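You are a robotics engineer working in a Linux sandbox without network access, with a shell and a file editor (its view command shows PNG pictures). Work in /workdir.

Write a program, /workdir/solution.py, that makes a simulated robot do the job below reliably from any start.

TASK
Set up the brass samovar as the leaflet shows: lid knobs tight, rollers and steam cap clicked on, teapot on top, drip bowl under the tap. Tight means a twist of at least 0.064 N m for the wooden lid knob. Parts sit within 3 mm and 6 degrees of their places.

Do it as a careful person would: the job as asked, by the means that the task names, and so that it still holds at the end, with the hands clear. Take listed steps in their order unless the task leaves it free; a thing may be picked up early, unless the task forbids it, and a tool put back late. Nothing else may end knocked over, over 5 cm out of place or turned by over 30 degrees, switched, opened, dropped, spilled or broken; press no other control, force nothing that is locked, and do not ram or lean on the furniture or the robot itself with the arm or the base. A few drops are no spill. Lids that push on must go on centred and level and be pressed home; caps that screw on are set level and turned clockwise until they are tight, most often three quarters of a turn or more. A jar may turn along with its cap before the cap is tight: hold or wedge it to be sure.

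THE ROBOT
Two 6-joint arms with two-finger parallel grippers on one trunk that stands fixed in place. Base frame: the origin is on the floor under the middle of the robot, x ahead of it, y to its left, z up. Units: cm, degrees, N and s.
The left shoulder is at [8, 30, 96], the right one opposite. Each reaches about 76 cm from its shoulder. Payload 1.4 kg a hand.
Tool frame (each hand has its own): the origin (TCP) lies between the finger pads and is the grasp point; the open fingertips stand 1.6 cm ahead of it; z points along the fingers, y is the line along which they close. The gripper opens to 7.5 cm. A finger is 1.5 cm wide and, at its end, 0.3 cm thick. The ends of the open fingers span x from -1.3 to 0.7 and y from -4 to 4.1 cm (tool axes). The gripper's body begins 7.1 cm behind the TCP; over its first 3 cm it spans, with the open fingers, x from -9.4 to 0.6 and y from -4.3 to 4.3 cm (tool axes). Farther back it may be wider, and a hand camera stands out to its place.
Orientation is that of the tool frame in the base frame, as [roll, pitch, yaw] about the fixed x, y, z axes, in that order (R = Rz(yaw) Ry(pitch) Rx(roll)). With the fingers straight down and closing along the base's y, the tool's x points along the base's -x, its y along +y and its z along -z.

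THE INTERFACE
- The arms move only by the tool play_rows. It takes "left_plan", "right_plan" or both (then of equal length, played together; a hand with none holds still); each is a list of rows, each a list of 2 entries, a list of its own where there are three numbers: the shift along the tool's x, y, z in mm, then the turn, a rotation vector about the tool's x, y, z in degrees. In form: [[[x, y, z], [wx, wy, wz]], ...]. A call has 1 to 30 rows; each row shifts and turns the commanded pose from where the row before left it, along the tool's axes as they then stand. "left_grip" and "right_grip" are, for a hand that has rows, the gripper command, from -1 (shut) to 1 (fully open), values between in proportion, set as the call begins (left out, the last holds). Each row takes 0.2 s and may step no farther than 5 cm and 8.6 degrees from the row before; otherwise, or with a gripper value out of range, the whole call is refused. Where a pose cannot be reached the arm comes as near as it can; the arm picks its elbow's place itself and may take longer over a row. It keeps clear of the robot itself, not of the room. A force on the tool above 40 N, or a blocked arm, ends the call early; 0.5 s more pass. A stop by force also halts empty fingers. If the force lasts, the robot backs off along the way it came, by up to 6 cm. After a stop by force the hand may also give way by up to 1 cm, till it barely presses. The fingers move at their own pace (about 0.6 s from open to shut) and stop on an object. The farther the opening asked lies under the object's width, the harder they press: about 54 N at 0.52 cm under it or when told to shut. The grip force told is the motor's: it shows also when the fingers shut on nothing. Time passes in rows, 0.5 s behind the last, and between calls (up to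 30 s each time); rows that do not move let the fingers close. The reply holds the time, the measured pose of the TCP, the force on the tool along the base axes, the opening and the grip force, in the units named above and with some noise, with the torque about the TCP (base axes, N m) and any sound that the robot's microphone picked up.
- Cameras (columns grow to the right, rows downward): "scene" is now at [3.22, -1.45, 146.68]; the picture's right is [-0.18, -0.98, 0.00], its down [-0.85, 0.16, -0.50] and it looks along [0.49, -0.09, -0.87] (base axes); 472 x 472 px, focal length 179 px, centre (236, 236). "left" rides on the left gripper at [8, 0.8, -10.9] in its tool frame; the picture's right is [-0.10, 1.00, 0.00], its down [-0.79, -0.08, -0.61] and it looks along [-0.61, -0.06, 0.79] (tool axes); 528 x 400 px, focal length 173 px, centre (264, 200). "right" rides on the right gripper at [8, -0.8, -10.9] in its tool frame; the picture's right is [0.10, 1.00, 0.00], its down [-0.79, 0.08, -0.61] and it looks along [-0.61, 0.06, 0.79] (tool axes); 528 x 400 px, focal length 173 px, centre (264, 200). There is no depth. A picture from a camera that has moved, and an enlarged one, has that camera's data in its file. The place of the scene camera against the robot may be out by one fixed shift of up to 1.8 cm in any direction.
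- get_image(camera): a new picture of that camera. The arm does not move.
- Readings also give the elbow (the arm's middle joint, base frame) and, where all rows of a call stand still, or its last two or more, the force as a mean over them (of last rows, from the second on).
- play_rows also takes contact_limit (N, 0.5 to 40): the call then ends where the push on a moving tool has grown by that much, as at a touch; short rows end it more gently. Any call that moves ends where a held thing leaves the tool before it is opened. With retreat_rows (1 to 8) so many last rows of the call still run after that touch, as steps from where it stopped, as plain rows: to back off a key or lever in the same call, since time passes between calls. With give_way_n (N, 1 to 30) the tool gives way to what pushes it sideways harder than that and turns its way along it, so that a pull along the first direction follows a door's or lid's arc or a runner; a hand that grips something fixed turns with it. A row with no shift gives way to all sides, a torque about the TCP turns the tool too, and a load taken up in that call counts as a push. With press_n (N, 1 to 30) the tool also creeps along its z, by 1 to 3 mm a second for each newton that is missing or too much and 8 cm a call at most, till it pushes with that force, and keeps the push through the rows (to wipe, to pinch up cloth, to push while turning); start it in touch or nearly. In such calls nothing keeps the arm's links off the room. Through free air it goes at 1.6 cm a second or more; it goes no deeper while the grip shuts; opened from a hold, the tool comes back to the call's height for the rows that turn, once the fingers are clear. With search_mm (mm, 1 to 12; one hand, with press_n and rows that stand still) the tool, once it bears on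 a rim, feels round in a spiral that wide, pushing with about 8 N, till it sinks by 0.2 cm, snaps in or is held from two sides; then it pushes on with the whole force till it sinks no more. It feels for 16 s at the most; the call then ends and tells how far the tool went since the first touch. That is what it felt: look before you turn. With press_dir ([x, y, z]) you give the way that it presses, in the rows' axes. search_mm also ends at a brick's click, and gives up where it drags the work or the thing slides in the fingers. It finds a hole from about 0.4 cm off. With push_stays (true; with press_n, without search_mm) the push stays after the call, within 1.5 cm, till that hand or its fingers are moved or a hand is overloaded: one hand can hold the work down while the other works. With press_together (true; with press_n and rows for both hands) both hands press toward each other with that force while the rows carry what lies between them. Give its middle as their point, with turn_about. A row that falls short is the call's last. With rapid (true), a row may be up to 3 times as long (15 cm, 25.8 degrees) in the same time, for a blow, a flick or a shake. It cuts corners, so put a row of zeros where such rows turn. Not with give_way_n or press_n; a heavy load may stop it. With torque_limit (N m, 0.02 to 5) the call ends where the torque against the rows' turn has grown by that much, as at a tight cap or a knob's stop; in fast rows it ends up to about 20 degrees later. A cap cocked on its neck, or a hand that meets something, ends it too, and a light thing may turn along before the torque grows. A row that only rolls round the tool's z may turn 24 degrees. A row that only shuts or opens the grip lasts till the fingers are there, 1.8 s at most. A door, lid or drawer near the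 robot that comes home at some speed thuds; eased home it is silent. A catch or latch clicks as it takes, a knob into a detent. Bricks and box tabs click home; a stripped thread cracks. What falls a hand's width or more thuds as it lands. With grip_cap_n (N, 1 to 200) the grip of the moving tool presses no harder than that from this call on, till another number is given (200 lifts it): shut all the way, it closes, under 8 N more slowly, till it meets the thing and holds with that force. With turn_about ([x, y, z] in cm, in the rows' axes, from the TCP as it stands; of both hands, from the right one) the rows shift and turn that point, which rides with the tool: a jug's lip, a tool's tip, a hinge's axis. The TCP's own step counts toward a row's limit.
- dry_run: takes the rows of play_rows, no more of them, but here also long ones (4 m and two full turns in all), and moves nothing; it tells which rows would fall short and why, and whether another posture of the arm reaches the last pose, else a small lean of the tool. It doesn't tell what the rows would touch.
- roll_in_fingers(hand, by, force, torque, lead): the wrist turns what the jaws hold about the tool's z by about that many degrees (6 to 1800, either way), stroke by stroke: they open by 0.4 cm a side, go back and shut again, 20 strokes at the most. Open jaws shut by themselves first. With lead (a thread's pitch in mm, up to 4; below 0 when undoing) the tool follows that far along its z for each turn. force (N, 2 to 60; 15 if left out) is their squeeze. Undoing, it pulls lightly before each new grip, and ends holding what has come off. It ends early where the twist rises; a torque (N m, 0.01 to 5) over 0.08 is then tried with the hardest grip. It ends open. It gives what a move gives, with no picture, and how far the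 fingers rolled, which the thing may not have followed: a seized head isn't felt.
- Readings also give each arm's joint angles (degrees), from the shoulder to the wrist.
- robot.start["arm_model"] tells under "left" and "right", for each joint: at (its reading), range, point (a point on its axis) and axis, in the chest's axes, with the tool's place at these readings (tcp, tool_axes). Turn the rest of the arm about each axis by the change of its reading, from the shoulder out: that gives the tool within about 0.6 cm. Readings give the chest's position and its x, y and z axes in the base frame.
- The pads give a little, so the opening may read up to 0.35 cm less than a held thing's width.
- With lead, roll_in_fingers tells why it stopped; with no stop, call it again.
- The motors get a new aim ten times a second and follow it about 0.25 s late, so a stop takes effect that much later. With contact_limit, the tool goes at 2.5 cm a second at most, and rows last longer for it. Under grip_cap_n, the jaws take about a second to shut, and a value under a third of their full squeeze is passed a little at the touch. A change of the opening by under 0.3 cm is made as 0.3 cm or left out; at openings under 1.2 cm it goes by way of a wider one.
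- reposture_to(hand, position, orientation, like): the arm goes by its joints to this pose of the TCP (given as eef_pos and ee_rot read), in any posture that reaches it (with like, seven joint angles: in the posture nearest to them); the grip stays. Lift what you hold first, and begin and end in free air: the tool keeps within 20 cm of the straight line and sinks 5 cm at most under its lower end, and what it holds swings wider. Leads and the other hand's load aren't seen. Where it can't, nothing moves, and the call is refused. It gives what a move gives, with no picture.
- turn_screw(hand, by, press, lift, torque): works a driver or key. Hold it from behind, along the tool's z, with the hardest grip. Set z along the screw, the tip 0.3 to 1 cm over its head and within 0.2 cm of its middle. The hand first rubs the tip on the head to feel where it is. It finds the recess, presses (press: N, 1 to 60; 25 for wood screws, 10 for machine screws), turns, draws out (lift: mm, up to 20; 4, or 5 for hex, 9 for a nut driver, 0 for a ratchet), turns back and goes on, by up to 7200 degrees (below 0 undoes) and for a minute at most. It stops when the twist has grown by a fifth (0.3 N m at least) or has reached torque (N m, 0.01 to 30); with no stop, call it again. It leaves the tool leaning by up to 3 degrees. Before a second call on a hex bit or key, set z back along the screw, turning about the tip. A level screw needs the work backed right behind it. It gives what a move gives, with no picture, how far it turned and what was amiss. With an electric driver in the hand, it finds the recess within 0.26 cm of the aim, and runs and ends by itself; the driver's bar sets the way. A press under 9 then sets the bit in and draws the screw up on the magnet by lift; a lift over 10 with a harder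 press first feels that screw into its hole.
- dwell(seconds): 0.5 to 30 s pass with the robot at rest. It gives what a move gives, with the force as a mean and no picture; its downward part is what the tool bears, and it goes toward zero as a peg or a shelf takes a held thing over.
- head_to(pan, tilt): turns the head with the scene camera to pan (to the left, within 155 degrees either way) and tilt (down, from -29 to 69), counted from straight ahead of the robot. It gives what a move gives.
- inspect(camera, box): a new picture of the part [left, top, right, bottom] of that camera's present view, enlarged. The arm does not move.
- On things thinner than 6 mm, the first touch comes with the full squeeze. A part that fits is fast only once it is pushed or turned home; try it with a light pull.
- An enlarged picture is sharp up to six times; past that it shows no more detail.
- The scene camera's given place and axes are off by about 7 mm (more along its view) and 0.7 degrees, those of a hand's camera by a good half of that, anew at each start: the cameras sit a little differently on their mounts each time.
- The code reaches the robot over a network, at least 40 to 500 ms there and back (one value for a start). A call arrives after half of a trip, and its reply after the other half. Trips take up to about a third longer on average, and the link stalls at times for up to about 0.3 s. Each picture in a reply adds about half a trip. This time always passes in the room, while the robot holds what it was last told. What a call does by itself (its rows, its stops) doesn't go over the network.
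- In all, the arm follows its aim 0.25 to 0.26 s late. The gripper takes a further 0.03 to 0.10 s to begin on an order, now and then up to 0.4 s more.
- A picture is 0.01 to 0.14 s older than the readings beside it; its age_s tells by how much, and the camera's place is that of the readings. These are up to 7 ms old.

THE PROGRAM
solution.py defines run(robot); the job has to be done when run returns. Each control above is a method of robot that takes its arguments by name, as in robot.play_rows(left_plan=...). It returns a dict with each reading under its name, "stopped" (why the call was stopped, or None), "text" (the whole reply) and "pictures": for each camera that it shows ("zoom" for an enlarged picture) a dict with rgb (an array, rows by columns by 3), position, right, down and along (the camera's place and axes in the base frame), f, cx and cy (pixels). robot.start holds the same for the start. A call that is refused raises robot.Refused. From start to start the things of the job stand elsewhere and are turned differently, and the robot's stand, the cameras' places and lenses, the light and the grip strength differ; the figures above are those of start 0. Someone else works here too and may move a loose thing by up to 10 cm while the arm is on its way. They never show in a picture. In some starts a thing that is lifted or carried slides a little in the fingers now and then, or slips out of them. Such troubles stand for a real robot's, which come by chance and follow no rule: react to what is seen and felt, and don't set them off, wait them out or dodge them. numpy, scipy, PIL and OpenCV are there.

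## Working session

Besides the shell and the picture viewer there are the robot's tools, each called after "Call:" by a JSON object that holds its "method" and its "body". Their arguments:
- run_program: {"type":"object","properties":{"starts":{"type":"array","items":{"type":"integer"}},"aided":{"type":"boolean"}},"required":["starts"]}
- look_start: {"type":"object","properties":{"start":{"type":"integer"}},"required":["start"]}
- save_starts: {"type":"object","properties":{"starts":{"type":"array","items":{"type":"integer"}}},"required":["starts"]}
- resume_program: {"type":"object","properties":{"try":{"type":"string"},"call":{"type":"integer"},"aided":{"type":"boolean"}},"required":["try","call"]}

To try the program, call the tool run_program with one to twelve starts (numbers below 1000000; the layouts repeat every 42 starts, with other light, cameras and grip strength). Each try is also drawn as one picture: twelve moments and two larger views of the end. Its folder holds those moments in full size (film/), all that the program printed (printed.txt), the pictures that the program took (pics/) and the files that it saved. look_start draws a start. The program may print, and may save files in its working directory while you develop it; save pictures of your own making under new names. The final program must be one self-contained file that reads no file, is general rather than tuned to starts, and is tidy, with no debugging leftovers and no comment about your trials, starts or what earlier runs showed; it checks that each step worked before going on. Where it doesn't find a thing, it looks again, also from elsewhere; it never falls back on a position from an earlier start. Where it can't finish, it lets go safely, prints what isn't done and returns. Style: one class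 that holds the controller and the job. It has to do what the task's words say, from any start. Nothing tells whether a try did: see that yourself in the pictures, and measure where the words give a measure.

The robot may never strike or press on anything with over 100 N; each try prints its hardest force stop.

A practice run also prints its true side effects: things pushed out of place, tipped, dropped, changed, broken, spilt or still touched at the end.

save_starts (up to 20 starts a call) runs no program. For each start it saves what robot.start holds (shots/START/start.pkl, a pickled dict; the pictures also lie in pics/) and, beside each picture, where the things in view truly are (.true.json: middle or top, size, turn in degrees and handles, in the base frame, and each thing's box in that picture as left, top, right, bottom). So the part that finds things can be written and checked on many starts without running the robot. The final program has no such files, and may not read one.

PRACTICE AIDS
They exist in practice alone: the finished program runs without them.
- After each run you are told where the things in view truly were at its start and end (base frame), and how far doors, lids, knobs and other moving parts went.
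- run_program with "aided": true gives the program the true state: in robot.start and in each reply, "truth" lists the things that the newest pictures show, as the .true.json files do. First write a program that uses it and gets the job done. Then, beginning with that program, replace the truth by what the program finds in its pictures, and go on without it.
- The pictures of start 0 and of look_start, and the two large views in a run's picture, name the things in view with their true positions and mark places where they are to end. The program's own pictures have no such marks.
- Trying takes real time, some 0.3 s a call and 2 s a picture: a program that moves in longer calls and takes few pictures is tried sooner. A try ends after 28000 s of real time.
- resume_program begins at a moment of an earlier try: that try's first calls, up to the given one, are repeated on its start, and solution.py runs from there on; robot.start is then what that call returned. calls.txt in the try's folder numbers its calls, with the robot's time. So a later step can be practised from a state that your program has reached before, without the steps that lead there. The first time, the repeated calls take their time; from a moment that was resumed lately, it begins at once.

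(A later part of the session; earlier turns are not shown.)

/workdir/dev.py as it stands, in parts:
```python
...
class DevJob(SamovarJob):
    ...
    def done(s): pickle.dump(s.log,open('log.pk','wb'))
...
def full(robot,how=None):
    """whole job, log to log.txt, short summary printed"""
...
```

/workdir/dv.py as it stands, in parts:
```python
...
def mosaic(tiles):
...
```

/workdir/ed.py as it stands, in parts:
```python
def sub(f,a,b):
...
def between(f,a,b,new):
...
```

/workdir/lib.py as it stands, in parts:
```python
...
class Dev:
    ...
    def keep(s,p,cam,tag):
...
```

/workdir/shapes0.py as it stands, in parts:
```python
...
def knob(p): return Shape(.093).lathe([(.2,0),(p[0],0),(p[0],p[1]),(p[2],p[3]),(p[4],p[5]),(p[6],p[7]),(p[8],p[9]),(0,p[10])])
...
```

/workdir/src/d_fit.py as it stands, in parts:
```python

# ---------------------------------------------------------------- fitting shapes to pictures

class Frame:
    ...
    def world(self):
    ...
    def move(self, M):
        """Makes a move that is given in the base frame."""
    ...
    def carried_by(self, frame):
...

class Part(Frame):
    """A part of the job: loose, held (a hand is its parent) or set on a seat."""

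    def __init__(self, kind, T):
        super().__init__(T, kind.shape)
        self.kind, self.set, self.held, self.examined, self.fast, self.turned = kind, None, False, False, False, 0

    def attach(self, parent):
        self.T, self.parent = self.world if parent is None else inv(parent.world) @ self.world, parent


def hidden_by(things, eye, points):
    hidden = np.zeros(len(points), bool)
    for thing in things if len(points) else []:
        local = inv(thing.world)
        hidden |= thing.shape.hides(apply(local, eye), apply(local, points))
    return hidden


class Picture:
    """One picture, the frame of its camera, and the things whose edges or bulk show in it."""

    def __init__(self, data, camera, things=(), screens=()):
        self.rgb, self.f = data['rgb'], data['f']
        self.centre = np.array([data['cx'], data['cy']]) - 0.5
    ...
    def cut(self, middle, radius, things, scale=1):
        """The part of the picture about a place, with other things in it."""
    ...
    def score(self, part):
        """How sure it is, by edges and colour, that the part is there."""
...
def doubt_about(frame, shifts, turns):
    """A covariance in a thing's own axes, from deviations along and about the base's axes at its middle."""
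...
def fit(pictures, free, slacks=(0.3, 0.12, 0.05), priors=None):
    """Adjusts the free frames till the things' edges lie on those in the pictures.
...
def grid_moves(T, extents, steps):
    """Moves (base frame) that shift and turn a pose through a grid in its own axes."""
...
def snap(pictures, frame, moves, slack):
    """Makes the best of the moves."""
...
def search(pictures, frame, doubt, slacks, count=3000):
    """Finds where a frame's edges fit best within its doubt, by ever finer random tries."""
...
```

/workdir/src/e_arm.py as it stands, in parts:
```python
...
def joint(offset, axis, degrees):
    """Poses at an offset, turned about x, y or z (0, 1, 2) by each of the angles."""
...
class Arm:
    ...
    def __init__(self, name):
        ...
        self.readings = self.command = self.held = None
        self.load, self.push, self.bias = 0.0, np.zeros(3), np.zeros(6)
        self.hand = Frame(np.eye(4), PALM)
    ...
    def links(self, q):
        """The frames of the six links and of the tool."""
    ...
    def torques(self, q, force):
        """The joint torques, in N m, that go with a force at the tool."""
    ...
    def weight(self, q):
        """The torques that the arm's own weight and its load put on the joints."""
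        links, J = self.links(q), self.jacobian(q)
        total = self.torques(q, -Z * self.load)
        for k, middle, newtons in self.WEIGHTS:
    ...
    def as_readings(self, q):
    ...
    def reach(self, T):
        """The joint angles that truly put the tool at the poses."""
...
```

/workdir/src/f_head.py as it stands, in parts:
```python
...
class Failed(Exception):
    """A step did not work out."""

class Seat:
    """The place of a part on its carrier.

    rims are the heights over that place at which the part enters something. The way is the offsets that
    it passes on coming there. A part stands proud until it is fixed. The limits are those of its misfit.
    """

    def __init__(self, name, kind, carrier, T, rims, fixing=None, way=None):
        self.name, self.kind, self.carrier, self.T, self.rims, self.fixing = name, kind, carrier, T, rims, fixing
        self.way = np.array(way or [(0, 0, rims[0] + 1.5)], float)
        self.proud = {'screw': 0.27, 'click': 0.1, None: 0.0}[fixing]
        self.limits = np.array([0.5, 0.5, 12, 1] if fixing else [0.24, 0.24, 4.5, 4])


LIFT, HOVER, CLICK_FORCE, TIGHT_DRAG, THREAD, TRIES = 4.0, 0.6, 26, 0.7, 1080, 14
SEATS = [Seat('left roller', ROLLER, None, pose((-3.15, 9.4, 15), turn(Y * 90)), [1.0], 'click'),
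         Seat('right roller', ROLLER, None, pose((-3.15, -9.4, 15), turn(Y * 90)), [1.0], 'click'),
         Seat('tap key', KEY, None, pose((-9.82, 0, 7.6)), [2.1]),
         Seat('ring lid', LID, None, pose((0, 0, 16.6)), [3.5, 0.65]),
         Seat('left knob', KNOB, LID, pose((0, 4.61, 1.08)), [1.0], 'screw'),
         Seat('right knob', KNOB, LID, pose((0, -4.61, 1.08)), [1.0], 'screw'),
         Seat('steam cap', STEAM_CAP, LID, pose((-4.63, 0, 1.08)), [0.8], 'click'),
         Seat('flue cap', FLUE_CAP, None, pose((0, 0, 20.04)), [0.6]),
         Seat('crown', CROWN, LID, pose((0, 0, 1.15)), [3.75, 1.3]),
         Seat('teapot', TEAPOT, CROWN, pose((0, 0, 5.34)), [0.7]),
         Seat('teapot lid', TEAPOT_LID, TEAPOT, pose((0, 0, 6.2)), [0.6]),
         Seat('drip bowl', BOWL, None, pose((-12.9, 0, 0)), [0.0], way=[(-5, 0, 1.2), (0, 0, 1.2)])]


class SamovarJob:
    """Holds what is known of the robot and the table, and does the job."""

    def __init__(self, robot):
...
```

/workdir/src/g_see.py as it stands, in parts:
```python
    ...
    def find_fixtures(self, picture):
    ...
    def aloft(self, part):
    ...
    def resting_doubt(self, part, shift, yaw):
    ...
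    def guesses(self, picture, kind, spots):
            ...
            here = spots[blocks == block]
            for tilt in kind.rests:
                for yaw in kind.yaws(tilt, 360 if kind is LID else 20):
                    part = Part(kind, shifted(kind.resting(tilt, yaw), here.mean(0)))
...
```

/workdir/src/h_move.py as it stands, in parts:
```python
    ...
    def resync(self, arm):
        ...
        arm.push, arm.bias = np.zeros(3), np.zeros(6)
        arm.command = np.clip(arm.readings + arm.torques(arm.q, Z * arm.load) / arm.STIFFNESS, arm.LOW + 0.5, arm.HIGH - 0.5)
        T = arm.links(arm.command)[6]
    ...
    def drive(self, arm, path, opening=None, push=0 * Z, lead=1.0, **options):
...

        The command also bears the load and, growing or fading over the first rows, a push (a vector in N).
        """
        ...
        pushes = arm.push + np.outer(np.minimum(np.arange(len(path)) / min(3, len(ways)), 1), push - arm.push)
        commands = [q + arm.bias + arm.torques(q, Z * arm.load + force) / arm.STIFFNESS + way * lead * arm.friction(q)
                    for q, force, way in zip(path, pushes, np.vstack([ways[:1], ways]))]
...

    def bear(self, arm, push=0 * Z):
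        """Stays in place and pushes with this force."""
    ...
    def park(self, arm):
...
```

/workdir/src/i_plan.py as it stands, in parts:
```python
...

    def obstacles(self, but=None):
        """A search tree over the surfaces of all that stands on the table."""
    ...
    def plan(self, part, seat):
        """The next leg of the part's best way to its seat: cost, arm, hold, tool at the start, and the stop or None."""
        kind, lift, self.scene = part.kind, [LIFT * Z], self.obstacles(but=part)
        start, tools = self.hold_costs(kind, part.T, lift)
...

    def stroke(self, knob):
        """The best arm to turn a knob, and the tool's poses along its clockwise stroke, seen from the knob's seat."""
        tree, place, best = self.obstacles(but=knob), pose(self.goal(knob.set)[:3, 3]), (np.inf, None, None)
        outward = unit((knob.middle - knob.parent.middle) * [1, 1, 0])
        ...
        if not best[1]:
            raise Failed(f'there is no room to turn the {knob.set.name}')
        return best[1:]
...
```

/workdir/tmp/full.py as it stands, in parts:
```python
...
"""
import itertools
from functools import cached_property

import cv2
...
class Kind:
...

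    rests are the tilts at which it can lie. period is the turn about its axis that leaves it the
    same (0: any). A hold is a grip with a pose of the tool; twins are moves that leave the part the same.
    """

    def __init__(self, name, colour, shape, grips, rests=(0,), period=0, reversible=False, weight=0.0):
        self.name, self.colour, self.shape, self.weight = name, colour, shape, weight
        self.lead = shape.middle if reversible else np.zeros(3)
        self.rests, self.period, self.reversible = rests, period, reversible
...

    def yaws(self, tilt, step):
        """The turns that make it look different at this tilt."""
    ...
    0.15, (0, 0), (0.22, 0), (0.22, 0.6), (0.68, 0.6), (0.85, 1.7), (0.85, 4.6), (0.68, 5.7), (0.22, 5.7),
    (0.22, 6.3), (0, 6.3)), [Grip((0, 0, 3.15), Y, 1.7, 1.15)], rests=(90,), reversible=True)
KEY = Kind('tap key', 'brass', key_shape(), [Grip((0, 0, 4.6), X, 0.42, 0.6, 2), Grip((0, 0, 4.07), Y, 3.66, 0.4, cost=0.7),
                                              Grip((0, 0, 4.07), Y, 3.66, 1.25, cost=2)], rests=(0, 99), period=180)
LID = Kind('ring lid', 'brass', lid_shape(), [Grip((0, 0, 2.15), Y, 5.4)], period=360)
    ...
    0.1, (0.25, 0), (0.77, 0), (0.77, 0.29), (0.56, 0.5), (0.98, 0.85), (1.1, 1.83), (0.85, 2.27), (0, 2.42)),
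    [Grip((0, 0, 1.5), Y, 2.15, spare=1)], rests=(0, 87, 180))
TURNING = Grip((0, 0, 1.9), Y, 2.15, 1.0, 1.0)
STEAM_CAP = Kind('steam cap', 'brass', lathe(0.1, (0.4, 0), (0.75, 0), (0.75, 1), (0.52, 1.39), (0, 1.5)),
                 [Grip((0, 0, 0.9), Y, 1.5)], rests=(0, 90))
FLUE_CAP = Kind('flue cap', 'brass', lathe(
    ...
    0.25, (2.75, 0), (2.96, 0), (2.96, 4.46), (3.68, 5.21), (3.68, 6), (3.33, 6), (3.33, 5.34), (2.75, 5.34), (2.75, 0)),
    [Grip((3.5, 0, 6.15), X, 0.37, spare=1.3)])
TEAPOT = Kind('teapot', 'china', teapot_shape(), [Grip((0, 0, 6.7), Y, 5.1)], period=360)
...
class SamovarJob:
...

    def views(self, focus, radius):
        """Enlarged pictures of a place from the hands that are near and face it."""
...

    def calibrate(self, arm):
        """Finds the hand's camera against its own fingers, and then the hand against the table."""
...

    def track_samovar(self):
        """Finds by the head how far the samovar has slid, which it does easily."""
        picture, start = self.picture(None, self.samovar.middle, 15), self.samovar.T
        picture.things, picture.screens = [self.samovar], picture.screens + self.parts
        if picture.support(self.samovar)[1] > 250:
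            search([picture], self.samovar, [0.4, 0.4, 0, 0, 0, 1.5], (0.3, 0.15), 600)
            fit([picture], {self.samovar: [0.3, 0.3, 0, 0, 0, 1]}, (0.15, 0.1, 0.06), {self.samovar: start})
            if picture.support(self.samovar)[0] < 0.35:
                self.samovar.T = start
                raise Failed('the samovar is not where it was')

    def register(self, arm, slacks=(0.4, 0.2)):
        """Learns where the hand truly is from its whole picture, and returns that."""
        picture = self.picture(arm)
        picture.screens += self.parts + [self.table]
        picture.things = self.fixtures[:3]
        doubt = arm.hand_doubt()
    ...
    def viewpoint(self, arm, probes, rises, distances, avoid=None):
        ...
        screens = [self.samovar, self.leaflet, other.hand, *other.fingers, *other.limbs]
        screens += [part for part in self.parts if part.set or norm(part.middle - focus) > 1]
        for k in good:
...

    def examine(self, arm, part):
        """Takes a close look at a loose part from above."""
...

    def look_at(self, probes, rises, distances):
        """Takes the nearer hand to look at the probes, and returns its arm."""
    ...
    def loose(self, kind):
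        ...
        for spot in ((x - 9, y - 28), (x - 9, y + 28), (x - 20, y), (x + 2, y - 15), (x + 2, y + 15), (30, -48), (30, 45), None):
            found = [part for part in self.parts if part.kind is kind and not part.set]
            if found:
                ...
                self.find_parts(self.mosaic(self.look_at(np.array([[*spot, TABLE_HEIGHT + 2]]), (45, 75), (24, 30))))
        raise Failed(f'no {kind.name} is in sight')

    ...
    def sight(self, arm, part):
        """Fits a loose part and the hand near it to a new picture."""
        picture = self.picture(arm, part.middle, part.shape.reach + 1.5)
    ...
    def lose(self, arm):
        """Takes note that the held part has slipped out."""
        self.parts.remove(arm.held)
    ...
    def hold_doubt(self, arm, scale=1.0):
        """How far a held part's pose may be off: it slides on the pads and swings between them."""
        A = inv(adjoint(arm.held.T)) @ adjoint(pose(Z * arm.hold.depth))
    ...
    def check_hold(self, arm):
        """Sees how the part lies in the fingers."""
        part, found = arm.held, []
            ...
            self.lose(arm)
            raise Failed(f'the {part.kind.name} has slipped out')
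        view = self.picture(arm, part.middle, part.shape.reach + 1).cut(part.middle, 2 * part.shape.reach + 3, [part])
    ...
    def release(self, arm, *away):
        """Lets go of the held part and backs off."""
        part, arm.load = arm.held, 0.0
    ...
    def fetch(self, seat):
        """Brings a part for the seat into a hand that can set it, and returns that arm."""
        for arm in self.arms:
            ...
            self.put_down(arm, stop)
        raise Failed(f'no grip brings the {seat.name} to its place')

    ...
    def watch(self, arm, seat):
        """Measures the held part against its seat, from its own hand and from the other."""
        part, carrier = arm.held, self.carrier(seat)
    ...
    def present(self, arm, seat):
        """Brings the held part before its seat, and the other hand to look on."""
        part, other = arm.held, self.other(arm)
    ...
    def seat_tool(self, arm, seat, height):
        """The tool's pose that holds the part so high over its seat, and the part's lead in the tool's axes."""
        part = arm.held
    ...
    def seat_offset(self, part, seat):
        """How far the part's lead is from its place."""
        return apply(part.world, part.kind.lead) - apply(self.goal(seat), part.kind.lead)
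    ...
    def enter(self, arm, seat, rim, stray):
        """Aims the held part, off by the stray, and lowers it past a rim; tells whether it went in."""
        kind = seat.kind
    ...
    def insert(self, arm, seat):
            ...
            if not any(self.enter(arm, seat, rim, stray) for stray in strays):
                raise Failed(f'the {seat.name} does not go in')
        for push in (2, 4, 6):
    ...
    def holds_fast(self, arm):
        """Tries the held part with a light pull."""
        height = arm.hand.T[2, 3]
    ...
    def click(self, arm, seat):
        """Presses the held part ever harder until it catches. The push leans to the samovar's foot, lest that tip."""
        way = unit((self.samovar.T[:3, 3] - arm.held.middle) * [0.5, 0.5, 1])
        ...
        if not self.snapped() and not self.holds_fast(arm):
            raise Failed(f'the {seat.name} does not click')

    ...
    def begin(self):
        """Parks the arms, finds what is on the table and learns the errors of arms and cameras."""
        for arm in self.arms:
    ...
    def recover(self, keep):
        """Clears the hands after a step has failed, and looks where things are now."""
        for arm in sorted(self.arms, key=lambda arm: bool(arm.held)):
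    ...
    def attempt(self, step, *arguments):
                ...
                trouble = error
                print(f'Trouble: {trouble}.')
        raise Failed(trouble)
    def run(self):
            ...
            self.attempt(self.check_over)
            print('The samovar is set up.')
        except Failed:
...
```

```bash
cd /workdir; cp -r src tmp/src_ctx7; cat > src/k_job.py <<'EOF'

    # ------------------------------------------------------------ handling parts

    def hover(self, arm, tool, opening, height=LIFT):
        """Takes an empty hand over a pose, with the other out of the way."""
        self.park(self.other(arm))
        self.travel(arm, shifted(tool, height * Z), opening)
        self.register(arm)

    def sight(self, arm, part):
        """Fits a loose part and the hand near it to a new picture."""
        picture = self.picture(arm, part.middle, part.shape.reach + 1.5)
        view, start = picture.cut(part.middle, 2 * part.shape.reach + 3, [part]), part.T
        search([view], part, self.resting_doubt(part, 0.2, 3), (0.15, 0.08), 800)
        if view.score(part) < 0.3:
            self.recognise([picture], part)
            start = part.T
        self.observe([picture], {part: self.resting_doubt(part, 0.15, 4)}, (0.12, 0.08, 0.05), {part: start})
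        if view.score(part) < 0.22:
            self.refute(part)
        return picture

    def pick(self, arm, part, hold, tool):
        """Takes a loose part and lifts it, unless it lies otherwise than was thought; tells whether it did."""
        kind = part.kind
        grip, planned = kind.grips[hold], tool @ inv(kind.tools[hold])
        part.setbacks[self.arms.index(arm), hold] += 0.4
        self.hover(arm, tool, grip.opening)
        for height in (2, 0.1):
            self.sight(arm, part)
            part.T = kind.nearest(part.T, planned)
            if norm(apply(part.T, grip.middle) - apply(planned, grip.middle)) > 1 or norm(rotvec(part.T @ inv(planned))) > 15:
                part.examined = False
                self.back_off(arm, 2 * Z)
                return False
            self.follow(arm, [arm.reach(shifted(part.T @ kind.tools[hold], height * Z))], 0.8)
        self.settle(arm, part.T @ kind.tools[hold], within=0.18)
        self.grip(arm, 0)
        part.examined = False
        if abs(arm.width - grip.width) > 0.5 or arm.width < 0.05:
            self.grip(arm, grip.opening)
            raise Failed(f'the fingers missed the {kind.name}')
        part.attach(arm.hand)
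        part.T[1, 3] -= apply(part.T, grip.middle)[1]
        arm.held, arm.grasp, arm.grasped, arm.chances = part, grip, part.T, 2
        self.back_off(arm, LIFT * Z)
        self.check_hold(arm)
        return True

    def lose(self, arm):
        """Takes note that the held part has slipped out."""
        arm.held.attach(None)
        self.parts.remove(arm.held)
        arm.held = None

    def hold_doubt(self, arm, scale=1.0):
        """How far a held part's pose may be off: it slides on the pads and swings between them."""
        A = inv(adjoint(arm.held.T)) @ adjoint(pose(Z * arm.grasp.depth))
        return A @ np.diag((scale * np.array([0.2, 0.06, 0.2, 3, 5, 3])) ** 2) @ A.T

    def check_hold(self, arm):
        """Sees how the part lies in the fingers."""
        part = arm.held
        if arm.width < 0.05:
            self.lose(arm)
            raise Failed(f'the {part.kind.name} has slipped out')
        view = self.picture(arm, part.middle, part.shape.reach + 1.5).cut(part.middle, 2 * part.shape.reach + 3, [part])
        seek([view], part, self.hold_doubt(arm), -0.03)
        seek([view], part, self.hold_doubt(arm, 2.5))
        return view

    def carry(self, arm, choose, offset):
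        """Takes the held part to the offset from a place, which is chosen anew if it slides on the way; returns that."""
        part = arm.held
        for _ in range(3):
            place, before = choose(), part.T
            self.travel(arm, shifted(place, offset) @ inv(part.T))
            self.register(arm)
            self.check_hold(arm)
            if norm(rotvec(part.kind.nearest(part.T, before) @ inv(before))) < 6:
                break
        return place

    def release(self, arm, *away):
        """Lets go of the held part and backs off."""
        arm.held.attach(None)
        arm.held = None
        self.bear(arm)
        self.grip(arm, arm.grasp.opening)
        self.back_off(arm, *away)

    def put_down(self, arm, stop=None):
        """Stands the held part on the table, at the stop if one is given."""
        part = arm.held
        stop = self.carry(arm, lambda: self.easy_stop(arm) if stop is None else self.best_twin(arm, stop, [LIFT * Z]), LIFT * Z)
        tip = apply(part.T, part.shape.middle)
        self.settle(arm, shifted(stop, 0.6 * Z) @ inv(part.T), tip)
        self.lower(arm, shifted(stop, -0.15 * Z) @ inv(part.T), tip)
        self.release(arm, LIFT * Z)

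    def fetch(self, seat):
        """Brings a part for the seat into a hand that can set it, and returns that arm."""
        for arm in self.arms:
            if arm.held:
                return arm
        loose = self.loose(seat.kind)
        part = min([part for part in loose if self.aloft(part)] or loose, key=lambda part: self.plan(part, seat)[0])
        self.uncover(part)
        for _ in range(6):
            if not part.examined:
                self.examine(part)
            cost, arm, hold, tool, stop = self.plan(part, seat)
            if not np.isfinite(cost):
                part.examined = False
                break
            if self.pick(arm, part, hold, tool):
                if stop is None:
                    return arm
                self.put_down(arm, stop)
        raise Failed(f'no grip brings the {seat.name} to its place')

    def uncover(self, part):
        """Takes off what stands loosely on a part, and puts it down."""
        for cover in [other for other in self.parts if other.parent is part and not other.seat.fixing]:
            seat = cover.seat
            self.uncover(cover)
            cover.unset()
            self.put_down(self.fetch(seat))

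    # ------------------------------------------------------------ setting parts

    def watch(self, arm, seat):
        """Measures the held part against its seat, from its own hand and from the other."""
        part, carrier = arm.held, self.carrier(seat)
        pictures = self.views((part.middle + apply(self.goal(seat), part.shape.middle)) / 2, part.shape.reach + 2.5)
        free = {part: self.hold_doubt(arm, 0.7)}
        if carrier is not self.samovar:
            free[carrier] = [0.05, 0.05, 0.03, 0.3, 0.3, 1]
        self.observe(pictures, free)
        if seek(pictures, part, self.hold_doubt(arm, 2.5)):
            self.observe(pictures, free)
        return pictures

    def present(self, arm, seat):
        """Brings the held part before its seat, and the other hand to look on."""
        part, other, way = arm.held, self.other(arm), self.way(seat)
        arm.twin = inv(self.goal(seat)) @ self.carry(arm, lambda: self.best_twin(arm, self.goal(seat), way), way[0])
        probes = apply(part.world, part.shape.surface[::20])
        probes = np.vstack([probes, probes - way[0] + seat.rims[-1] / 2 * Z])
        self.travel(other, self.viewpoint(other, probes, (8, 42), (20, 32), part.middle - arm.camera.world[:3, 3]), pace=4)
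        self.register(other)
        self.watch(arm, seat)

    def seat_tool(self, arm, seat, height):
        """The tool's pose that holds the part so high over its seat, and the part's lead in the tool's axes."""
        part = arm.held
        tool = shifted(self.goal(seat) @ arm.twin, height * Z) @ inv(part.T)
        if norm(rotvec(tool @ inv(arm.hand.T))) > 14:
            raise Failed(f'the {seat.name} has slid in the fingers')
        return tool, apply(part.T, part.kind.lead)

    def seat_offset(self, part, seat):
        """How far the part's lead is from its place."""
        return apply(part.world, part.kind.lead) - apply(self.goal(seat), part.kind.lead)

    def misfit(self, part, seat):
        """How far a part is off its seat: sideways and upward in cm, and its tilt in degrees."""
        goal = self.goal(seat)
        tilt, shift = angle_between(part.world[:3, 2], goal[:3, 2]), part.middle - apply(goal, part.shape.middle)
        return np.array([norm(shift[:2]), abs(shift[2]), min(tilt, 180 - tilt) if part.kind.reversible else tilt])

    def misturn(self, part):
        """By how many degrees a part is turned from its place."""
        period = part.kind.period
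        return wrap(heading((inv(self.goal(part.seat)) @ part.world)[:3, 0]), period) if period else 0

    def snapped(self):
        return 'snap' in self.heard or 'click' in self.heard

    def enter(self, arm, seat, rim, stray):
        """Aims the held part, off by the stray, and lowers it past a rim; tells whether it went in."""
        part = arm.held
        leeway = (10, 2, 0.4) if part.kind.reversible else (1.2, 1.2, 1.2 if part.kind.period else 10)
        self.settle(arm, *self.seat_tool(arm, seat, rim + HOVER), 0.35)
        for _ in range(3):
            self.watch(arm, seat)
            astray = norm(self.seat_offset(part, seat) - (rim + HOVER) * Z) > 0.7 or self.misfit(part, seat)[2] > 3
            if astray:
                self.settle(arm, *self.seat_tool(arm, seat, rim + HOVER), 0.35)
            tool, tip = self.seat_tool(arm, seat, rim)
            if not self.aim(arm, shifted(tool, stray), tip, leeway) and not astray:
                break
        height = max(rim - 1, seat.proud - 0.1, 0)
        self.lower(arm, *self.seat_tool(arm, seat, height))
        offset = self.seat_offset(part, seat)
        return self.snapped() or offset[2] < max(height, seat.proud) + 0.25 and norm(offset[:2]) < 0.5

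    def bed(self, arm, seat):
        """Eases a part that has gone in all the way down; tells whether it is seen to be in place."""
        for push in (2, 4, 6):
            if push == 2 and seat.fixing or self.seat_offset(arm.held, seat)[2] > seat.proud + 0.15:
                self.follow(arm, [arm.reach(self.seat_tool(arm, seat, 0)[0])], 0.7, push=-push * Z, lead=0.5, free=False)
        if arm.push.any():
            self.bear(arm, -0.5 * Z)
        self.watch(arm, seat)
        offset = self.seat_offset(arm.held, seat)
        return self.snapped() or norm(offset[:2]) < seat.limits[0] - 0.06 and offset[2] < seat.proud + 0.3

    def insert(self, arm, seat):
        """Brings the held part down to its seat; where it lands on a rim or askew, it is lifted and aimed again."""
        self.heard = ''
        for offset in self.way(seat)[1:]:
            self.follow(arm, [arm.reach(shifted(self.seat_tool(arm, seat, 0)[0], offset))], 1)
        for rim in seat.rims:
            misses = 0
            for _ in range(8):
                if not self.enter(arm, seat, rim, 0.03 * misses * turn(Z * 137 * misses)[0] * seat.guided):
                    misses += 1
                elif rim != seat.rims[-1] or self.bed(arm, seat):
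                    break
            else:
                raise Failed(f'the {seat.name} does not go in')

    def holds_fast(self, arm):
        """Tries the held part with a light pull."""
        height = arm.hand.T[2, 3]
        self.follow(arm, [arm.q - np.eye(6)[1] * 0.9], 0.5, lead=1.3, free=False)
        rise = arm.hand.T[2, 3] - height
        self.follow(arm, [arm.q + np.eye(6)[1] * 1.1 * rise], 0.5, free=False)
        return rise < 0.4

    def click(self, arm, seat):
        """Presses the held part ever harder until it catches."""
        way, strength = self.pressing(arm, arm.q)
        try:
            for push in np.arange(4, min(strength, 32) + 0.1, 2):
                if not self.snapped():
                    self.bear(arm, push * way)
        except Failed:
            if not arm.held:
                raise
        self.bear(arm)
        if not self.snapped() and not self.holds_fast(arm):
            raise Failed(f'the {seat.name} does not click')

    def set_part(self, seat):
        """Sets a part on its seat. One that slips out right over it is looked for there first."""
        arm = self.fetch(seat)
        part = arm.held
        try:
            self.present(arm, seat)
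            self.insert(arm, seat)
            if seat.fixing == 'click':
                self.click(arm, seat)
        except Failed:
            if not arm.held and norm(self.seat_offset(part, seat)[:2]) < 1.5:
                part.T = shifted(self.goal(seat), seat.proud * Z)
                self.parts.append(part)
            raise
        try:
            self.release(arm, *([LIFT * Z] if len(seat.way) == 1 else [2.5 * Z - X, 2.5 * Z - 6 * X]))
        finally:
            part.set(seat, self.carrier(seat))

    # ------------------------------------------------------------ checking parts

    def sits(self, part):
        """Looks at a part that has been let go on its seat, and tells whether it sits right, its turn aside."""
        self.track_samovar()
        pictures = self.views(part.middle, part.shape.reach + 2.5) + [self.picture(None, part.middle, part.shape.reach + 2.5)]
        free = {part: doubt_about(part, [0.15] * 3, [2, 2, 4])}
        self.observe(pictures, free)
        if seek(pictures, part, doubt_about(part, [0.3] * 3, [4, 4, 15])):
            self.observe(pictures, free)
        seen = max(picture.support(part)[0] for picture in pictures) > 0.25
        return seen and (self.misfit(part, part.seat) < part.seat.limits).all()

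    def confirm(self, part):
        """Makes sure that a part sits right, by a second look if need be, and turns it to its place."""
        seat, probes = part.seat, apply(part.world, part.shape.surface[::20])
        if not self.watchers(part.middle):
            self.look_at(probes, (30, 60), (19, 25))
        for _ in range(6):
            if not self.sits(part) or abs(self.misturn(part)) > MISTURN and part.kind is not LID:
                self.look_at(probes, (30, 60), (19, 25))
                if not self.sits(part):
                    part.unset()
                    raise Failed(f'the {seat.name} does not sit right')
            if abs(self.misturn(part)) < MISTURN:
                part.checked = True
                return
            self.uncover(part)
            self.turn_home(part)
        raise Failed(f'the {seat.name} does not turn to its place')

    def turn_home(self, part):
        """Turns a part toward its place where it stands."""
        kind, angle = part.kind, np.clip(-self.misturn(part), -30, 30)
        moves = np.array([turned(np.eye(4), Z * share * angle, part.world[:3, 3]) for share in np.linspace(0, 1, 9)])
        grip, self.scene = kind.grips[0], self.obstacles(part)
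        costs, tools = self.hold_costs(kind, part.world, [LIFT * Z], [each is grip for each in kind.grips])
        tree = self.obstacles(*(other for other in self.parts if other.carried_by(part)))
        costs += [self.reach_costs(arm, moves[-1] @ poses, np.full(len(poses), grip.opening), [], tree)
                  for arm, poses in zip(self.arms, tools)]
        if not np.isfinite(costs.min()):
            raise Failed(f'there is no room to turn the {kind.name}')
        side, hold = np.unravel_index(costs.argmin(), costs.shape)
        arm, tool = self.arms[side], tools[side, hold]
        self.hover(arm, tool, grip.opening)
        self.settle(arm, shifted(tool, 2 * Z), within=0.5)
        self.follow(arm, [arm.reach(tool)], 0.8)
        self.settle(arm, tool, within=0.18)
        self.grip(arm, 0, 12)
        start = shifted(tool, Z * (arm.hand.T[2, 3] - tool[2, 3]))
        self.sweep_arc(arm, moves @ start)
        beyond = np.clip(angle - rotvec(arm.hand.T @ inv(start))[2], -3, 3)
        if abs(beyond) > 1.2:
            self.sweep_arc(arm, [arm.hand.T, turned(moves[-1] @ start, Z * beyond / 2, part.world[:3, 3])])
        part.move(moves[-1])
        self.bear(arm)
        self.grip(arm, grip.opening)
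        self.back_off(arm, LIFT * Z)

    # ------------------------------------------------------------ screwing

    def lid_turn(self, lid):
        """Measures by how many degrees the lid has turned from its place."""
        self.track_samovar()
        pictures = self.views(lid.middle + Z, 8) + [self.picture(None, lid.middle + Z, 8)]
        for extent in (45, 12):
            snap(pictures, lid, grid_moves(lid.world, (0, 0, 0, 0, 0, extent), np.ones(6)), 0.15)
            self.observe(pictures, {lid: [0.03, 0.03, 0.02, 0.2, 0.2, 2]}, (0.15, 0.07))
        return self.misturn(lid)

    def twirl(self, arm, knob, tools, firm):
        """Turns a knob by one stroke, and returns how far it has dragged the hand.

        It runs down in a light grip, which slips before the samovar would rock; then the grip is firm.
        """
        tip, step, last, drag = Z * TURNING.depth, 0, len(tools) - 1, 0.0
        self.settle(arm, tools[0], tip, 0.4)
        self.grip(arm, 0, np.clip(14 + (knob.turned - THREAD) / 80, 14, 20) if firm else 2)
        start, onward = apply(arm.hand.T, tip), unit(np.cross(knob.middle - knob.parent.middle, Z))
        tools = shifted(tools, Z * (start - apply(tools[0], tip))[2])
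        while step < last and drag < TIGHT_DRAG + 0.35:
            if abs(arm.width - TURNING.width) > 0.4:
                knob.checked = False
                raise Failed(f'the fingers lost the {knob.seat.name}')
            onto = min(step + (last if not firm else 3 if drag < 0.4 else 1), last)
            self.sweep_arc(arm, tools[step:onto + 1], push=-0.5 * Z)
            step, drag = onto, firm * (apply(arm.hand.T, tip) - start) @ onward
        knob.turned += 5 * step
        knob.T = shifted(knob.seat.T, Z * knob.seat.proud * max(1 - knob.turned / THREAD, 0))
        if drag > 0.3:
            knob.parent.move(turned(np.eye(4), -Z * np.degrees(drag / 4.6), knob.parent.middle))
            self.bear(arm)
        self.grip(arm, TURNING.opening, 8)
        return step, drag

    def tighten(self, knob):
        """Screws a knob down, stroke by stroke, until it is tight or the lid has to be turned back.

        The joints' friction hides so small a twist as is asked. But a tight knob takes the loose lid along,
        and with it the hand against the arm's springiness; TIGHT_DRAG of that takes well over that twist.
        """
        lid, seat, tight = knob.parent, knob.seat, False
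        before = self.lid_turn(lid)
        arm, stroke = self.stroke(knob)
        step = len(stroke) // 2

        def tools():
            return shifted(stroke, self.goal(seat)[:3, 3])

        self.hover(arm, tools()[step], TURNING.opening, 2.5)
        self.settle(arm, shifted(tools()[step], 2 * Z), Z * TURNING.depth, 0.6)
        self.follow(arm, [arm.reach(tools()[step])], 0.8)
        for count in range(1600 // (5 * len(stroke))):
            firm = knob.turned > THREAD - 80
            self.sweep_arc(arm, tools()[step::-1])
            step, drag = self.twirl(arm, knob, tools(), firm)
            if knob.turned > THREAD - 80 or count % 3 == 2:
                after = self.lid_turn(lid)
                tight, before = drag > TIGHT_DRAG and before - after > 7, after
                if tight or abs(after) > 18:
                    break
        self.back_off(arm, 2.5 * Z - 2 * arm.hand.T[:3, 2])
        lid.checked = False
        self.confirm(knob)
        sunk = self.seat_offset(knob, seat)[2] < 0.17
        knob.fast = tight and (sunk or knob.turned > 1.3 * THREAD)

    # ------------------------------------------------------------ the job

    def begin(self):
        """Parks the arms, finds what is on the table and learns the errors of arms and cameras."""
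        for arm in self.arms:
            arm.camera.T = inv(arm.links(self.first_readings[arm])[6]) @ camera_pose(self.robot.start['pictures'][arm.name])
            self.resync(arm)
            self.follow(arm, [arm.PARKED], 4, 7.5)
        self.take(self.robot.head_to(pan=RANDOM.uniform(-4, 4), tilt=RANDOM.uniform(54, 58)))
        self.head.parent.T = camera_pose(self.robot.get_image(camera='scene')['pictures']['scene'])
        picture = self.mosaic()
        self.find_fixtures(picture)
        for arm in self.arms:
            self.calibrate(arm)
            self.park(arm)
        self.find_parts(picture)

    def seated(self, seat):
        return next((part for part in self.parts if part.seat is seat), None)

    def open_seats(self):
        """The seats, in the leaflet's order, whose parts are yet to be set, checked or tightened."""
        return [seat for seat in SEATS if not ((part := self.seated(seat)) and part.checked and part.fast)]

    def do_step(self, seat):
        """Sets, checks and tightens a part; the parts that this may shake are to be checked again."""
        if not self.seated(seat):
            for part in self.parts:
                part.checked &= part.kind not in seat.shakes
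            self.set_part(seat)
        part = self.seated(seat)
        if not part.checked:
            self.confirm(part)
        if not part.fast:
            self.tighten(part)

    def clear_hand(self, arm, keep=None):
        """Frees a hand from whatever it is at. What it holds is put down, unless it is of the kind to keep."""
        self.resync(arm)
        if arm.held and arm.width < 0.05:
            self.lose(arm)
        if not arm.held and arm.width < 6:
            self.grip(arm, arm.width + 1)
        if self.path_clearance(arm, arm.q[None], self.obstacles())[0] < 1:
            self.back_off(arm, LIFT * Z if arm.held else 2.5 * Z - 1.5 * arm.hand.T[:3, 2])
        if arm.held:
            arm.chances -= 1
            if arm.held.kind is not keep or arm.chances < 0:
                self.put_down(arm)
        if not arm.held:
            self.park(arm)

    def recover(self, seat):
        """Clears the hands after a step has failed, and looks where things are now."""
        for arm in sorted(self.arms, key=lambda arm: bool(arm.held)):
            self.clear_hand(arm, seat.kind)
        self.track_samovar()
        if len(self.parts) < len(KINDS) and not any(arm.held for arm in self.arms):
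            self.find_parts(self.mosaic())

    def run(self):
        """Does the job in the leaflet's order, tries again where a step fails, and tells what isn't done."""
        tries, troubled, troubles = Counter(), False, (Failed, self.robot.Refused, ValueError, LookupError, cv2.error)
        while self.open_seats() and tries[seat := self.open_seats()[0]] < TRIES:
            tries[seat] += 1
            try:
                if not self.parts:
                    self.begin()
                elif troubled:
                    self.recover(seat)
                troubled = False
                self.do_step(seat)
            except troubles as trouble:
                troubled = True
                self.report(trouble)
        for arm in sorted(self.arms, key=lambda arm: bool(arm.held)) if self.parts else ():
            try:
                self.clear_hand(arm)
            except troubles as trouble:
                self.report(trouble)
        left = ', '.join(seat.name for seat in self.open_seats())
        print(f'Not done: {left}.' if left else 'The samovar is set up.')

    def report(self, trouble):
        print(f'Trouble: {trouble}.')


def run(robot):
    SamovarJob(robot).run()
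EOF
python3 - <<'EOF'
from ed import *
sub('a_geom','import itertools\n','import itertools\nfrom collections import Counter\n')
sub('c_parts','''    rests are the tilts at which it can lie. period is the turn about its axis that leaves it the
    same (0: any). A hold is a grip with a pose of the tool; twins are moves that leave the part the same.
    """

    def __init__(self, name, colour, shape, grips, rests=(0,), period=0, reversible=False, weight=0.0):
        self.name, self.colour, self.shape, self.weight = name, colour, shape, weight
''','''    stops are the tilts at which it may be put down, rests are all at which it can lie. period is the turn
    about its axis that leaves it the same (0: any). A hold is a grip with a pose of the tool; twins are
    moves that leave the part the same.
    """

    def __init__(self, name, colour, shape, grips, stops=(0,), rests=(), period=0, reversible=False):
        self.name, self.colour, self.shape, self.stops, rests = name, colour, shape, stops, stops + rests
''')
sub('c_parts','''    def yaws(self, tilt, step):''','''    def nearest(self, T, other):
        """Of the poses that look like T, the one that is turned least from the other."""
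        T = min(T @ self.twins, key=lambda twin: norm(rotvec(twin @ inv(other))))
        return T if self.period else pose(T[:3, 3], turn(swing(other[:3, 2], T[:3, 2])) @ other[:3, :3])

    def yaws(self, tilt, step):''')
sub('c_parts','rests=(90,), reversible=True','stops=(90,), reversible=True')
sub('c_parts','rests=(0, 99), period=180','stops=(99,), rests=(0,), period=180')
sub('c_parts','rests=(0, 87, 180)','stops=(0, 87), rests=(180,)')
sub('c_parts','rests=(0, 90)','rests=(90,)')
sub('c_parts','0.37, spare=1.3)','0.37, spare=1.1)')
between('d_fit','class Part(Frame):','def hidden_by','''class Part(Frame):
    """A part of the job: loose, held (a hand is its parent) or set on a seat (its carrier is).

    setbacks are, for each arm and hold, a cost that grows with each try, so that others get their turn.
    """

    def __init__(self, kind, T):
        super().__init__(T, kind.shape)
        self.kind, self.seat, self.turned, self.setbacks = kind, None, 0, np.zeros((2, len(kind.tools)))
        self.examined = self.checked = self.fast = False

    def attach(self, parent):
        self.T, self.parent = self.world if parent is None else inv(parent.world) @ self.world, parent

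    def set(self, seat, carrier):
        self.attach(carrier)
        self.seat, self.turned, self.checked, self.fast = seat, 0, False, seat.fixing != 'screw'

    def unset(self):
        self.attach(None)
        self.seat, self.examined = None, False


''')
s=open('src/d_fit.py').read().rstrip('\n')+'''


def seek(pictures, part, doubt, margin=0.06):
    """Searches for a part within the doubt, and moves it if it fits better there by the margin; tells if it did."""
    views = [picture.cut(part.middle, 2 * part.shape.reach + 3, [part]) for picture in pictures]

    def support():
        values, counts = np.array([view.support(part) for view in views]).T
        return np.average(values, weights=counts + 1e-3)

    start, before = part.T, support()
    search(views, part, doubt, (0.25, 0.12, 0.06), 2500)
    fit(views, {part: doubt}, (0.1, 0.05), {part: start})
    better = support() > max(before + margin, 0.2)
    part.T = part.T if better else start
    return better

'''
open('src/d_fit.py','w').write(s)
sub('e_arm','self.load, self.push, self.bias = 0.0, np.zeros(3), np.zeros(6)','self.push, self.bias = np.zeros(3), np.zeros(6)')
sub('e_arm',"own weight and its load put","own weight puts")
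sub('e_arm','total = self.torques(q, -Z * self.load)','total = np.zeros(6)')
sub('h_move','np.clip(arm.readings + arm.torques(arm.q, Z * arm.load) / arm.STIFFNESS, arm.LOW','np.clip(arm.readings, arm.LOW')
sub('h_move','The command also bears the load and, growing or fading over the first rows, a push (a vector in N).','The command also bears a push (a vector in N), which grows or fades over the first rows.')
sub('h_move','Z * arm.load + force','force')
sub('h_move','''    def bear(self, arm, push=0 * Z):''','''    def sweep_arc(self, arm, tools, push=0 * Z):
        """Takes the tool through closely spaced poses, one to a row."""
        corners = arm.reach(np.array(tools))
        if np.isnan(corners).any():
            raise Failed(f'out of the {arm.name} arm\\'s reach')
        self.drive(arm, np.array([arm.as_readings(q) for q in corners]), push=push)

    def bear(self, arm, push=0 * Z):''')
between('f_head','class Seat:','class SamovarJob','''class Seat:
    """The place of a part on its carrier.

    rims are the heights over that place at which the part enters something. The way is the offsets that
    it passes on coming there. A part stands proud until it is fixed, and is guided if the seat centres it.
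    The limits are those of its misfit. Setting it shakes some kinds of parts that were set before.
    """

    def __init__(self, name, kind, carrier, T, rims, fixing=None, way=None, guided=True, shakes=()):
        self.name, self.kind, self.carrier, self.T, self.rims, self.fixing = name, kind, carrier, T, rims, fixing
        self.way, self.guided, self.shakes = np.array(way or [(0, 0, rims[0] + 1.5)], float), guided, shakes
        self.proud = {'screw': 0.27, 'click': 0.1, None: 0.0}[fixing]
        self.limits = np.array([0.5, 0.5, 12] if fixing else [0.35 if guided else 0.22, 0.24, 4.5])


LIFT, HOVER, CLICK_FORCE, TIGHT_DRAG, THREAD, MISTURN, TRIES = 4.0, 0.6, 26, 0.6, 1080, 3, 20
SEATS = [Seat('left roller', ROLLER, None, pose((-3.15, 9.4, 15), turn(Y * 90)), [1.0], 'click'),
         Seat('right roller', ROLLER, None, pose((-3.15, -9.4, 15), turn(Y * 90)), [1.0], 'click'),
         Seat('tap key', KEY, None, pose((-9.82, 0, 7.6)), [2.1]),
         Seat('ring lid', LID, None, pose((0, 0, 16.6)), [3.5, 0.65]),
         Seat('left knob', KNOB, LID, pose((0, 4.61, 1.08)), [1.0], 'screw'),
         Seat('right knob', KNOB, LID, pose((0, -4.61, 1.08)), [1.0], 'screw'),
         Seat('steam cap', STEAM_CAP, LID, pose((-4.63, 0, 1.08)), [0.8], 'click', shakes=(LID, KEY)),
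         Seat('flue cap', FLUE_CAP, None, pose((0, 0, 20.04)), [0.6]),
         Seat('crown', CROWN, LID, pose((0, 0, 1.15)), [3.75, 1.3], shakes=(LID,)),
         Seat('teapot', TEAPOT, CROWN, pose((0, 0, 5.34)), [0.7], guided=False),
         Seat('teapot lid', TEAPOT_LID, TEAPOT, pose((0, 0, 6.2)), [0.6], shakes=(TEAPOT,)),
         Seat('drip bowl', BOWL, None, pose((-12.9, 0, 0)), [0.0], way=[(-5, 0, 1.2), (0, 0, 1.2)], guided=False,
              shakes=(KEY, TEAPOT, TEAPOT_LID))]


''')
between('i_plan','    def obstacles(self','        stand =','''    def obstacles(self, *but):
        """A search tree over the surfaces of all that stands on the table."""
        things = [self.samovar, self.leaflet] + [part for part in self.parts if part not in but
                                                 and not any(part.carried_by(arm.hand) for arm in self.arms)]
''')
sub('i_plan','self.obstacles(but=part)','self.obstacles(part)')
sub('i_plan','self.obstacles(but=knob), pose(self.goal(knob.set)','self.obstacles(knob), pose(self.goal(knob.seat)')
sub('i_plan','{knob.set.name}','{knob.seat.name}')
sub('i_plan','''    def stroke(self, knob):''','''    def held_costs(self, arm, poses, offsets):
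        """The cost of bringing what the arm holds to each of the poses."""
        widths = np.full(len(poses), arm.grasp.opening)
        return self.reach_costs(arm, poses @ inv(arm.held.T), widths, offsets, self.obstacles(), 0.3)

    def best_twin(self, arm, T, offsets):
        """Of the poses that look like T, the one to which the held part is best brought."""
        twins = T @ arm.held.kind.twins
        costs = self.held_costs(arm, twins, offsets)
        if not np.isfinite(costs.min()):
            arm.chances = 0
            raise Failed(f'the {arm.held.kind.name} lies badly in the fingers')
        return twins[costs.argmin()]

    def easy_stop(self, arm):
        """Where the held part is best put down: on free ground, and as nearly at rest as the hand can get it."""
        part, self.scene = arm.held, self.obstacles()
        poses = (spins(np.arange(0, 360, 20))[:, None] @ joint((0, 0, 0), 1, np.arange(90, 230, 4)) @ part.T).reshape(-1, 4, 4)
        lean = abs(np.degrees(np.arccos(poses[:, 2, 2].clip(-1, 1)))[:, None] - part.kind.stops).min(1)
        poses[:, :2, 3] = -poses[:, :2, :3] @ part.shape.middle
        poses[:, 2, 3] = -(poses[:, 2, :3] @ part.shape.surface.T).min(1)
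        for rise in (0, 1):
            stops = np.vstack([shifted(poses, spot + rise * Z) for spot in self.free_spots(part)])
            costs = self.held_costs(arm, stops, [LIFT * Z]) + np.resize(lean, len(stops)) / 2
            if np.isfinite(costs.min()):
                return stops[costs.argmin()]
        raise Failed(f'there is no place to put the {part.kind.name} down')

    def stroke(self, knob):''')
between('j_look','    def views(self','    def calibrate','''    def watchers(self, focus):
        """The arms whose cameras are near a place and face it."""
        spots = [apply(inv(arm.camera.world), focus) for arm in self.arms]
        return [arm for arm, spot in zip(self.arms, spots)
                if norm(spot) < 40 and (abs(spot[:2]) < spot[2] * np.array([1.3, 1])).all()]

    def views(self, focus, radius):
        return [self.picture(arm, focus, radius) for arm in self.watchers(focus)]

''')
between('j_look','    def track_samovar','    def register','''    def track_samovar(self):
        """Finds by the head how far the samovar has slid, which it does easily."""
        picture, start = self.picture(None, self.samovar.middle, 15), self.samovar.T
        picture.things, picture.screens = [self.samovar], picture.screens + self.parts
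        if picture.support(self.samovar)[1] < 250:
            return
        for spread in (1, 4):
            doubt = spread * np.array([0.4, 0.4, 0, 0, 0, 1.5])
            search([picture], self.samovar, doubt, (0.3 * spread, 0.3, 0.15), 600 * spread)
            fit([picture], {self.samovar: 0.7 * doubt}, (0.15, 0.1, 0.06), {self.samovar: start})
            if picture.support(self.samovar)[0] > 0.35:
                return
            self.samovar.T = start
        raise Failed('the samovar is not where it was')

''')
sub('j_look','if part.set or norm','if part.seat or norm')
sub('j_look','for tilt in kind.rests:\n            found = []','for tilt in () if self.aloft(part) else kind.rests:\n            found = []')
between('j_look','    def examine','    def look_at','''    def examine(self, part):
        """Takes a close look at a loose part from above."""
        arm = self.look_at(apply(part.T, part.shape.surface[::40]), (40, 60), (19, 25))
        pictures = [self.picture(each, part.middle, part.shape.reach + 2) for each in (arm, None)]
        if self.recognise(pictures, part) < 0.3:
            self.refute(part)
        part.examined = True
        return pictures

''')
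sub('j_look','kind is kind and not part.set]','kind is kind and not part.seat]')
sub('j_look',"        raise Failed(f'no {kind.name} is in sight')","        self.refuted = []\n        raise Failed(f'no {kind.name} is in sight')")
sub('k_job','arm.held, arm.grasp, arm.grasped, arm.chances = part, grip, part.T, 2','arm.held, arm.grasp, arm.chances = part, grip, 2')
EOF
grep -n "\.set\b\|\.load\|\.hold\b\|\.held\b = \|part.held" src/*.py; cat ed.py; cat dv.py | head -30
```

```text
src/e_arm.py:44:        self.readings = self.command = self.held = None
src/k_job.py:54:        arm.held = None
src/k_job.py:87:        arm.held = None
src/k_job.py:263:            part.set(seat, self.carrier(seat))
def sub(f,a,b):
    f='/workdir/src/'+f+'.py' if '.' not in f else f
    s=open(f).read();assert s.count(a)==1,(f,a,s.count(a));open(f,'w').write(s.replace(a,b))
def between(f,a,b,new):
    f='/workdir/src/'+f+'.py' if '.' not in f else f
    s=open(f).read();i=s.index(a);j=s.index(b,i) if b else len(s);open(f,'w').write(s[:i]+new+s[j:])
"""dev helpers on top of src/*"""
import glob,pickle,os,sys,time
def _load(files):
    for f in files: exec(compile(open(f).read(),f,'exec'),globals())
open('/workdir/tmp/full.py','w').write(''.join(open(f).read() for f in sorted(glob.glob('/workdir/src/*.py')))) if os.getcwd()=='/workdir' else 0
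_load(['/workdir/tmp/full.py'])
np.set_printoptions(precision=2,suppress=True,linewidth=170)
from PIL import Image,ImageDraw
def campose(p):
    U,_,Vt=np.linalg.svd(np.c_[p['right'],p['down'],p['along']]);return pose(p['position'],U@Vt)
def overlay(pic,scale=1.5,label='',flip=False,things=None):
    im=cv2.resize(pic.rgb,None,fx=scale,fy=scale,interpolation=cv2.INTER_CUBIC)
    for t in (things or pic.things):
        _,px,n,_,o=pic.edges(t)
        for p,k in zip(px,o):
            cv2.circle(im,tuple(np.round(((p+.5)*scale-.5)*16).astype(int)),14,(0,255,0) if k else (255,0,255),-1,cv2.LINE_AA,4)
    if flip: im=np.ascontiguousarray(im[::-1,::-1])
    cv2.putText(im,label,(3,14),0,.45,(255,255,0),1,cv2.LINE_AA)
    return im
def sheet(ims,cols,out='/workdir/tmp/a.png'):
    w=max(i.shape[1] for i in ims);h=max(i.shape[0] for i in ims);cols=min(cols,len(ims))
    M=np.zeros((h*((len(ims)+cols-1)//cols),w*cols,3),np.uint8)
    for k,i in enumerate(ims): M[(k//cols)*h:(k//cols)*h+i.shape[0],(k%cols)*w:(k%cols)*w+i.shape[1]]=i
    Image.fromarray(M).save(out)
def ortho(pic,origin,eu,ev,ur,vr,px=700,step=1.0,label=''):
    """picture resampled on the plane origin+u*eu+v*ev with a grid"""
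    s=px/max(ur[1]-ur[0],vr[1]-vr[0]);u=np.arange(ur[0],ur[1],1/s);v=np.arange(vr[1],vr[0],-1/s)
    P=np.asarray(origin)+u[None,:,None]*np.asarray(eu)+v[:,None,None]*np.asarray(ev)
    im=cv2.remap(pic.rgb,pic.project(P)[0].astype(np.float32),None,cv2.INTER_CUBIC);g=im.copy()
    for a in np.arange(np.ceil(ur[0]/step),ur[1]/step)*step:
```

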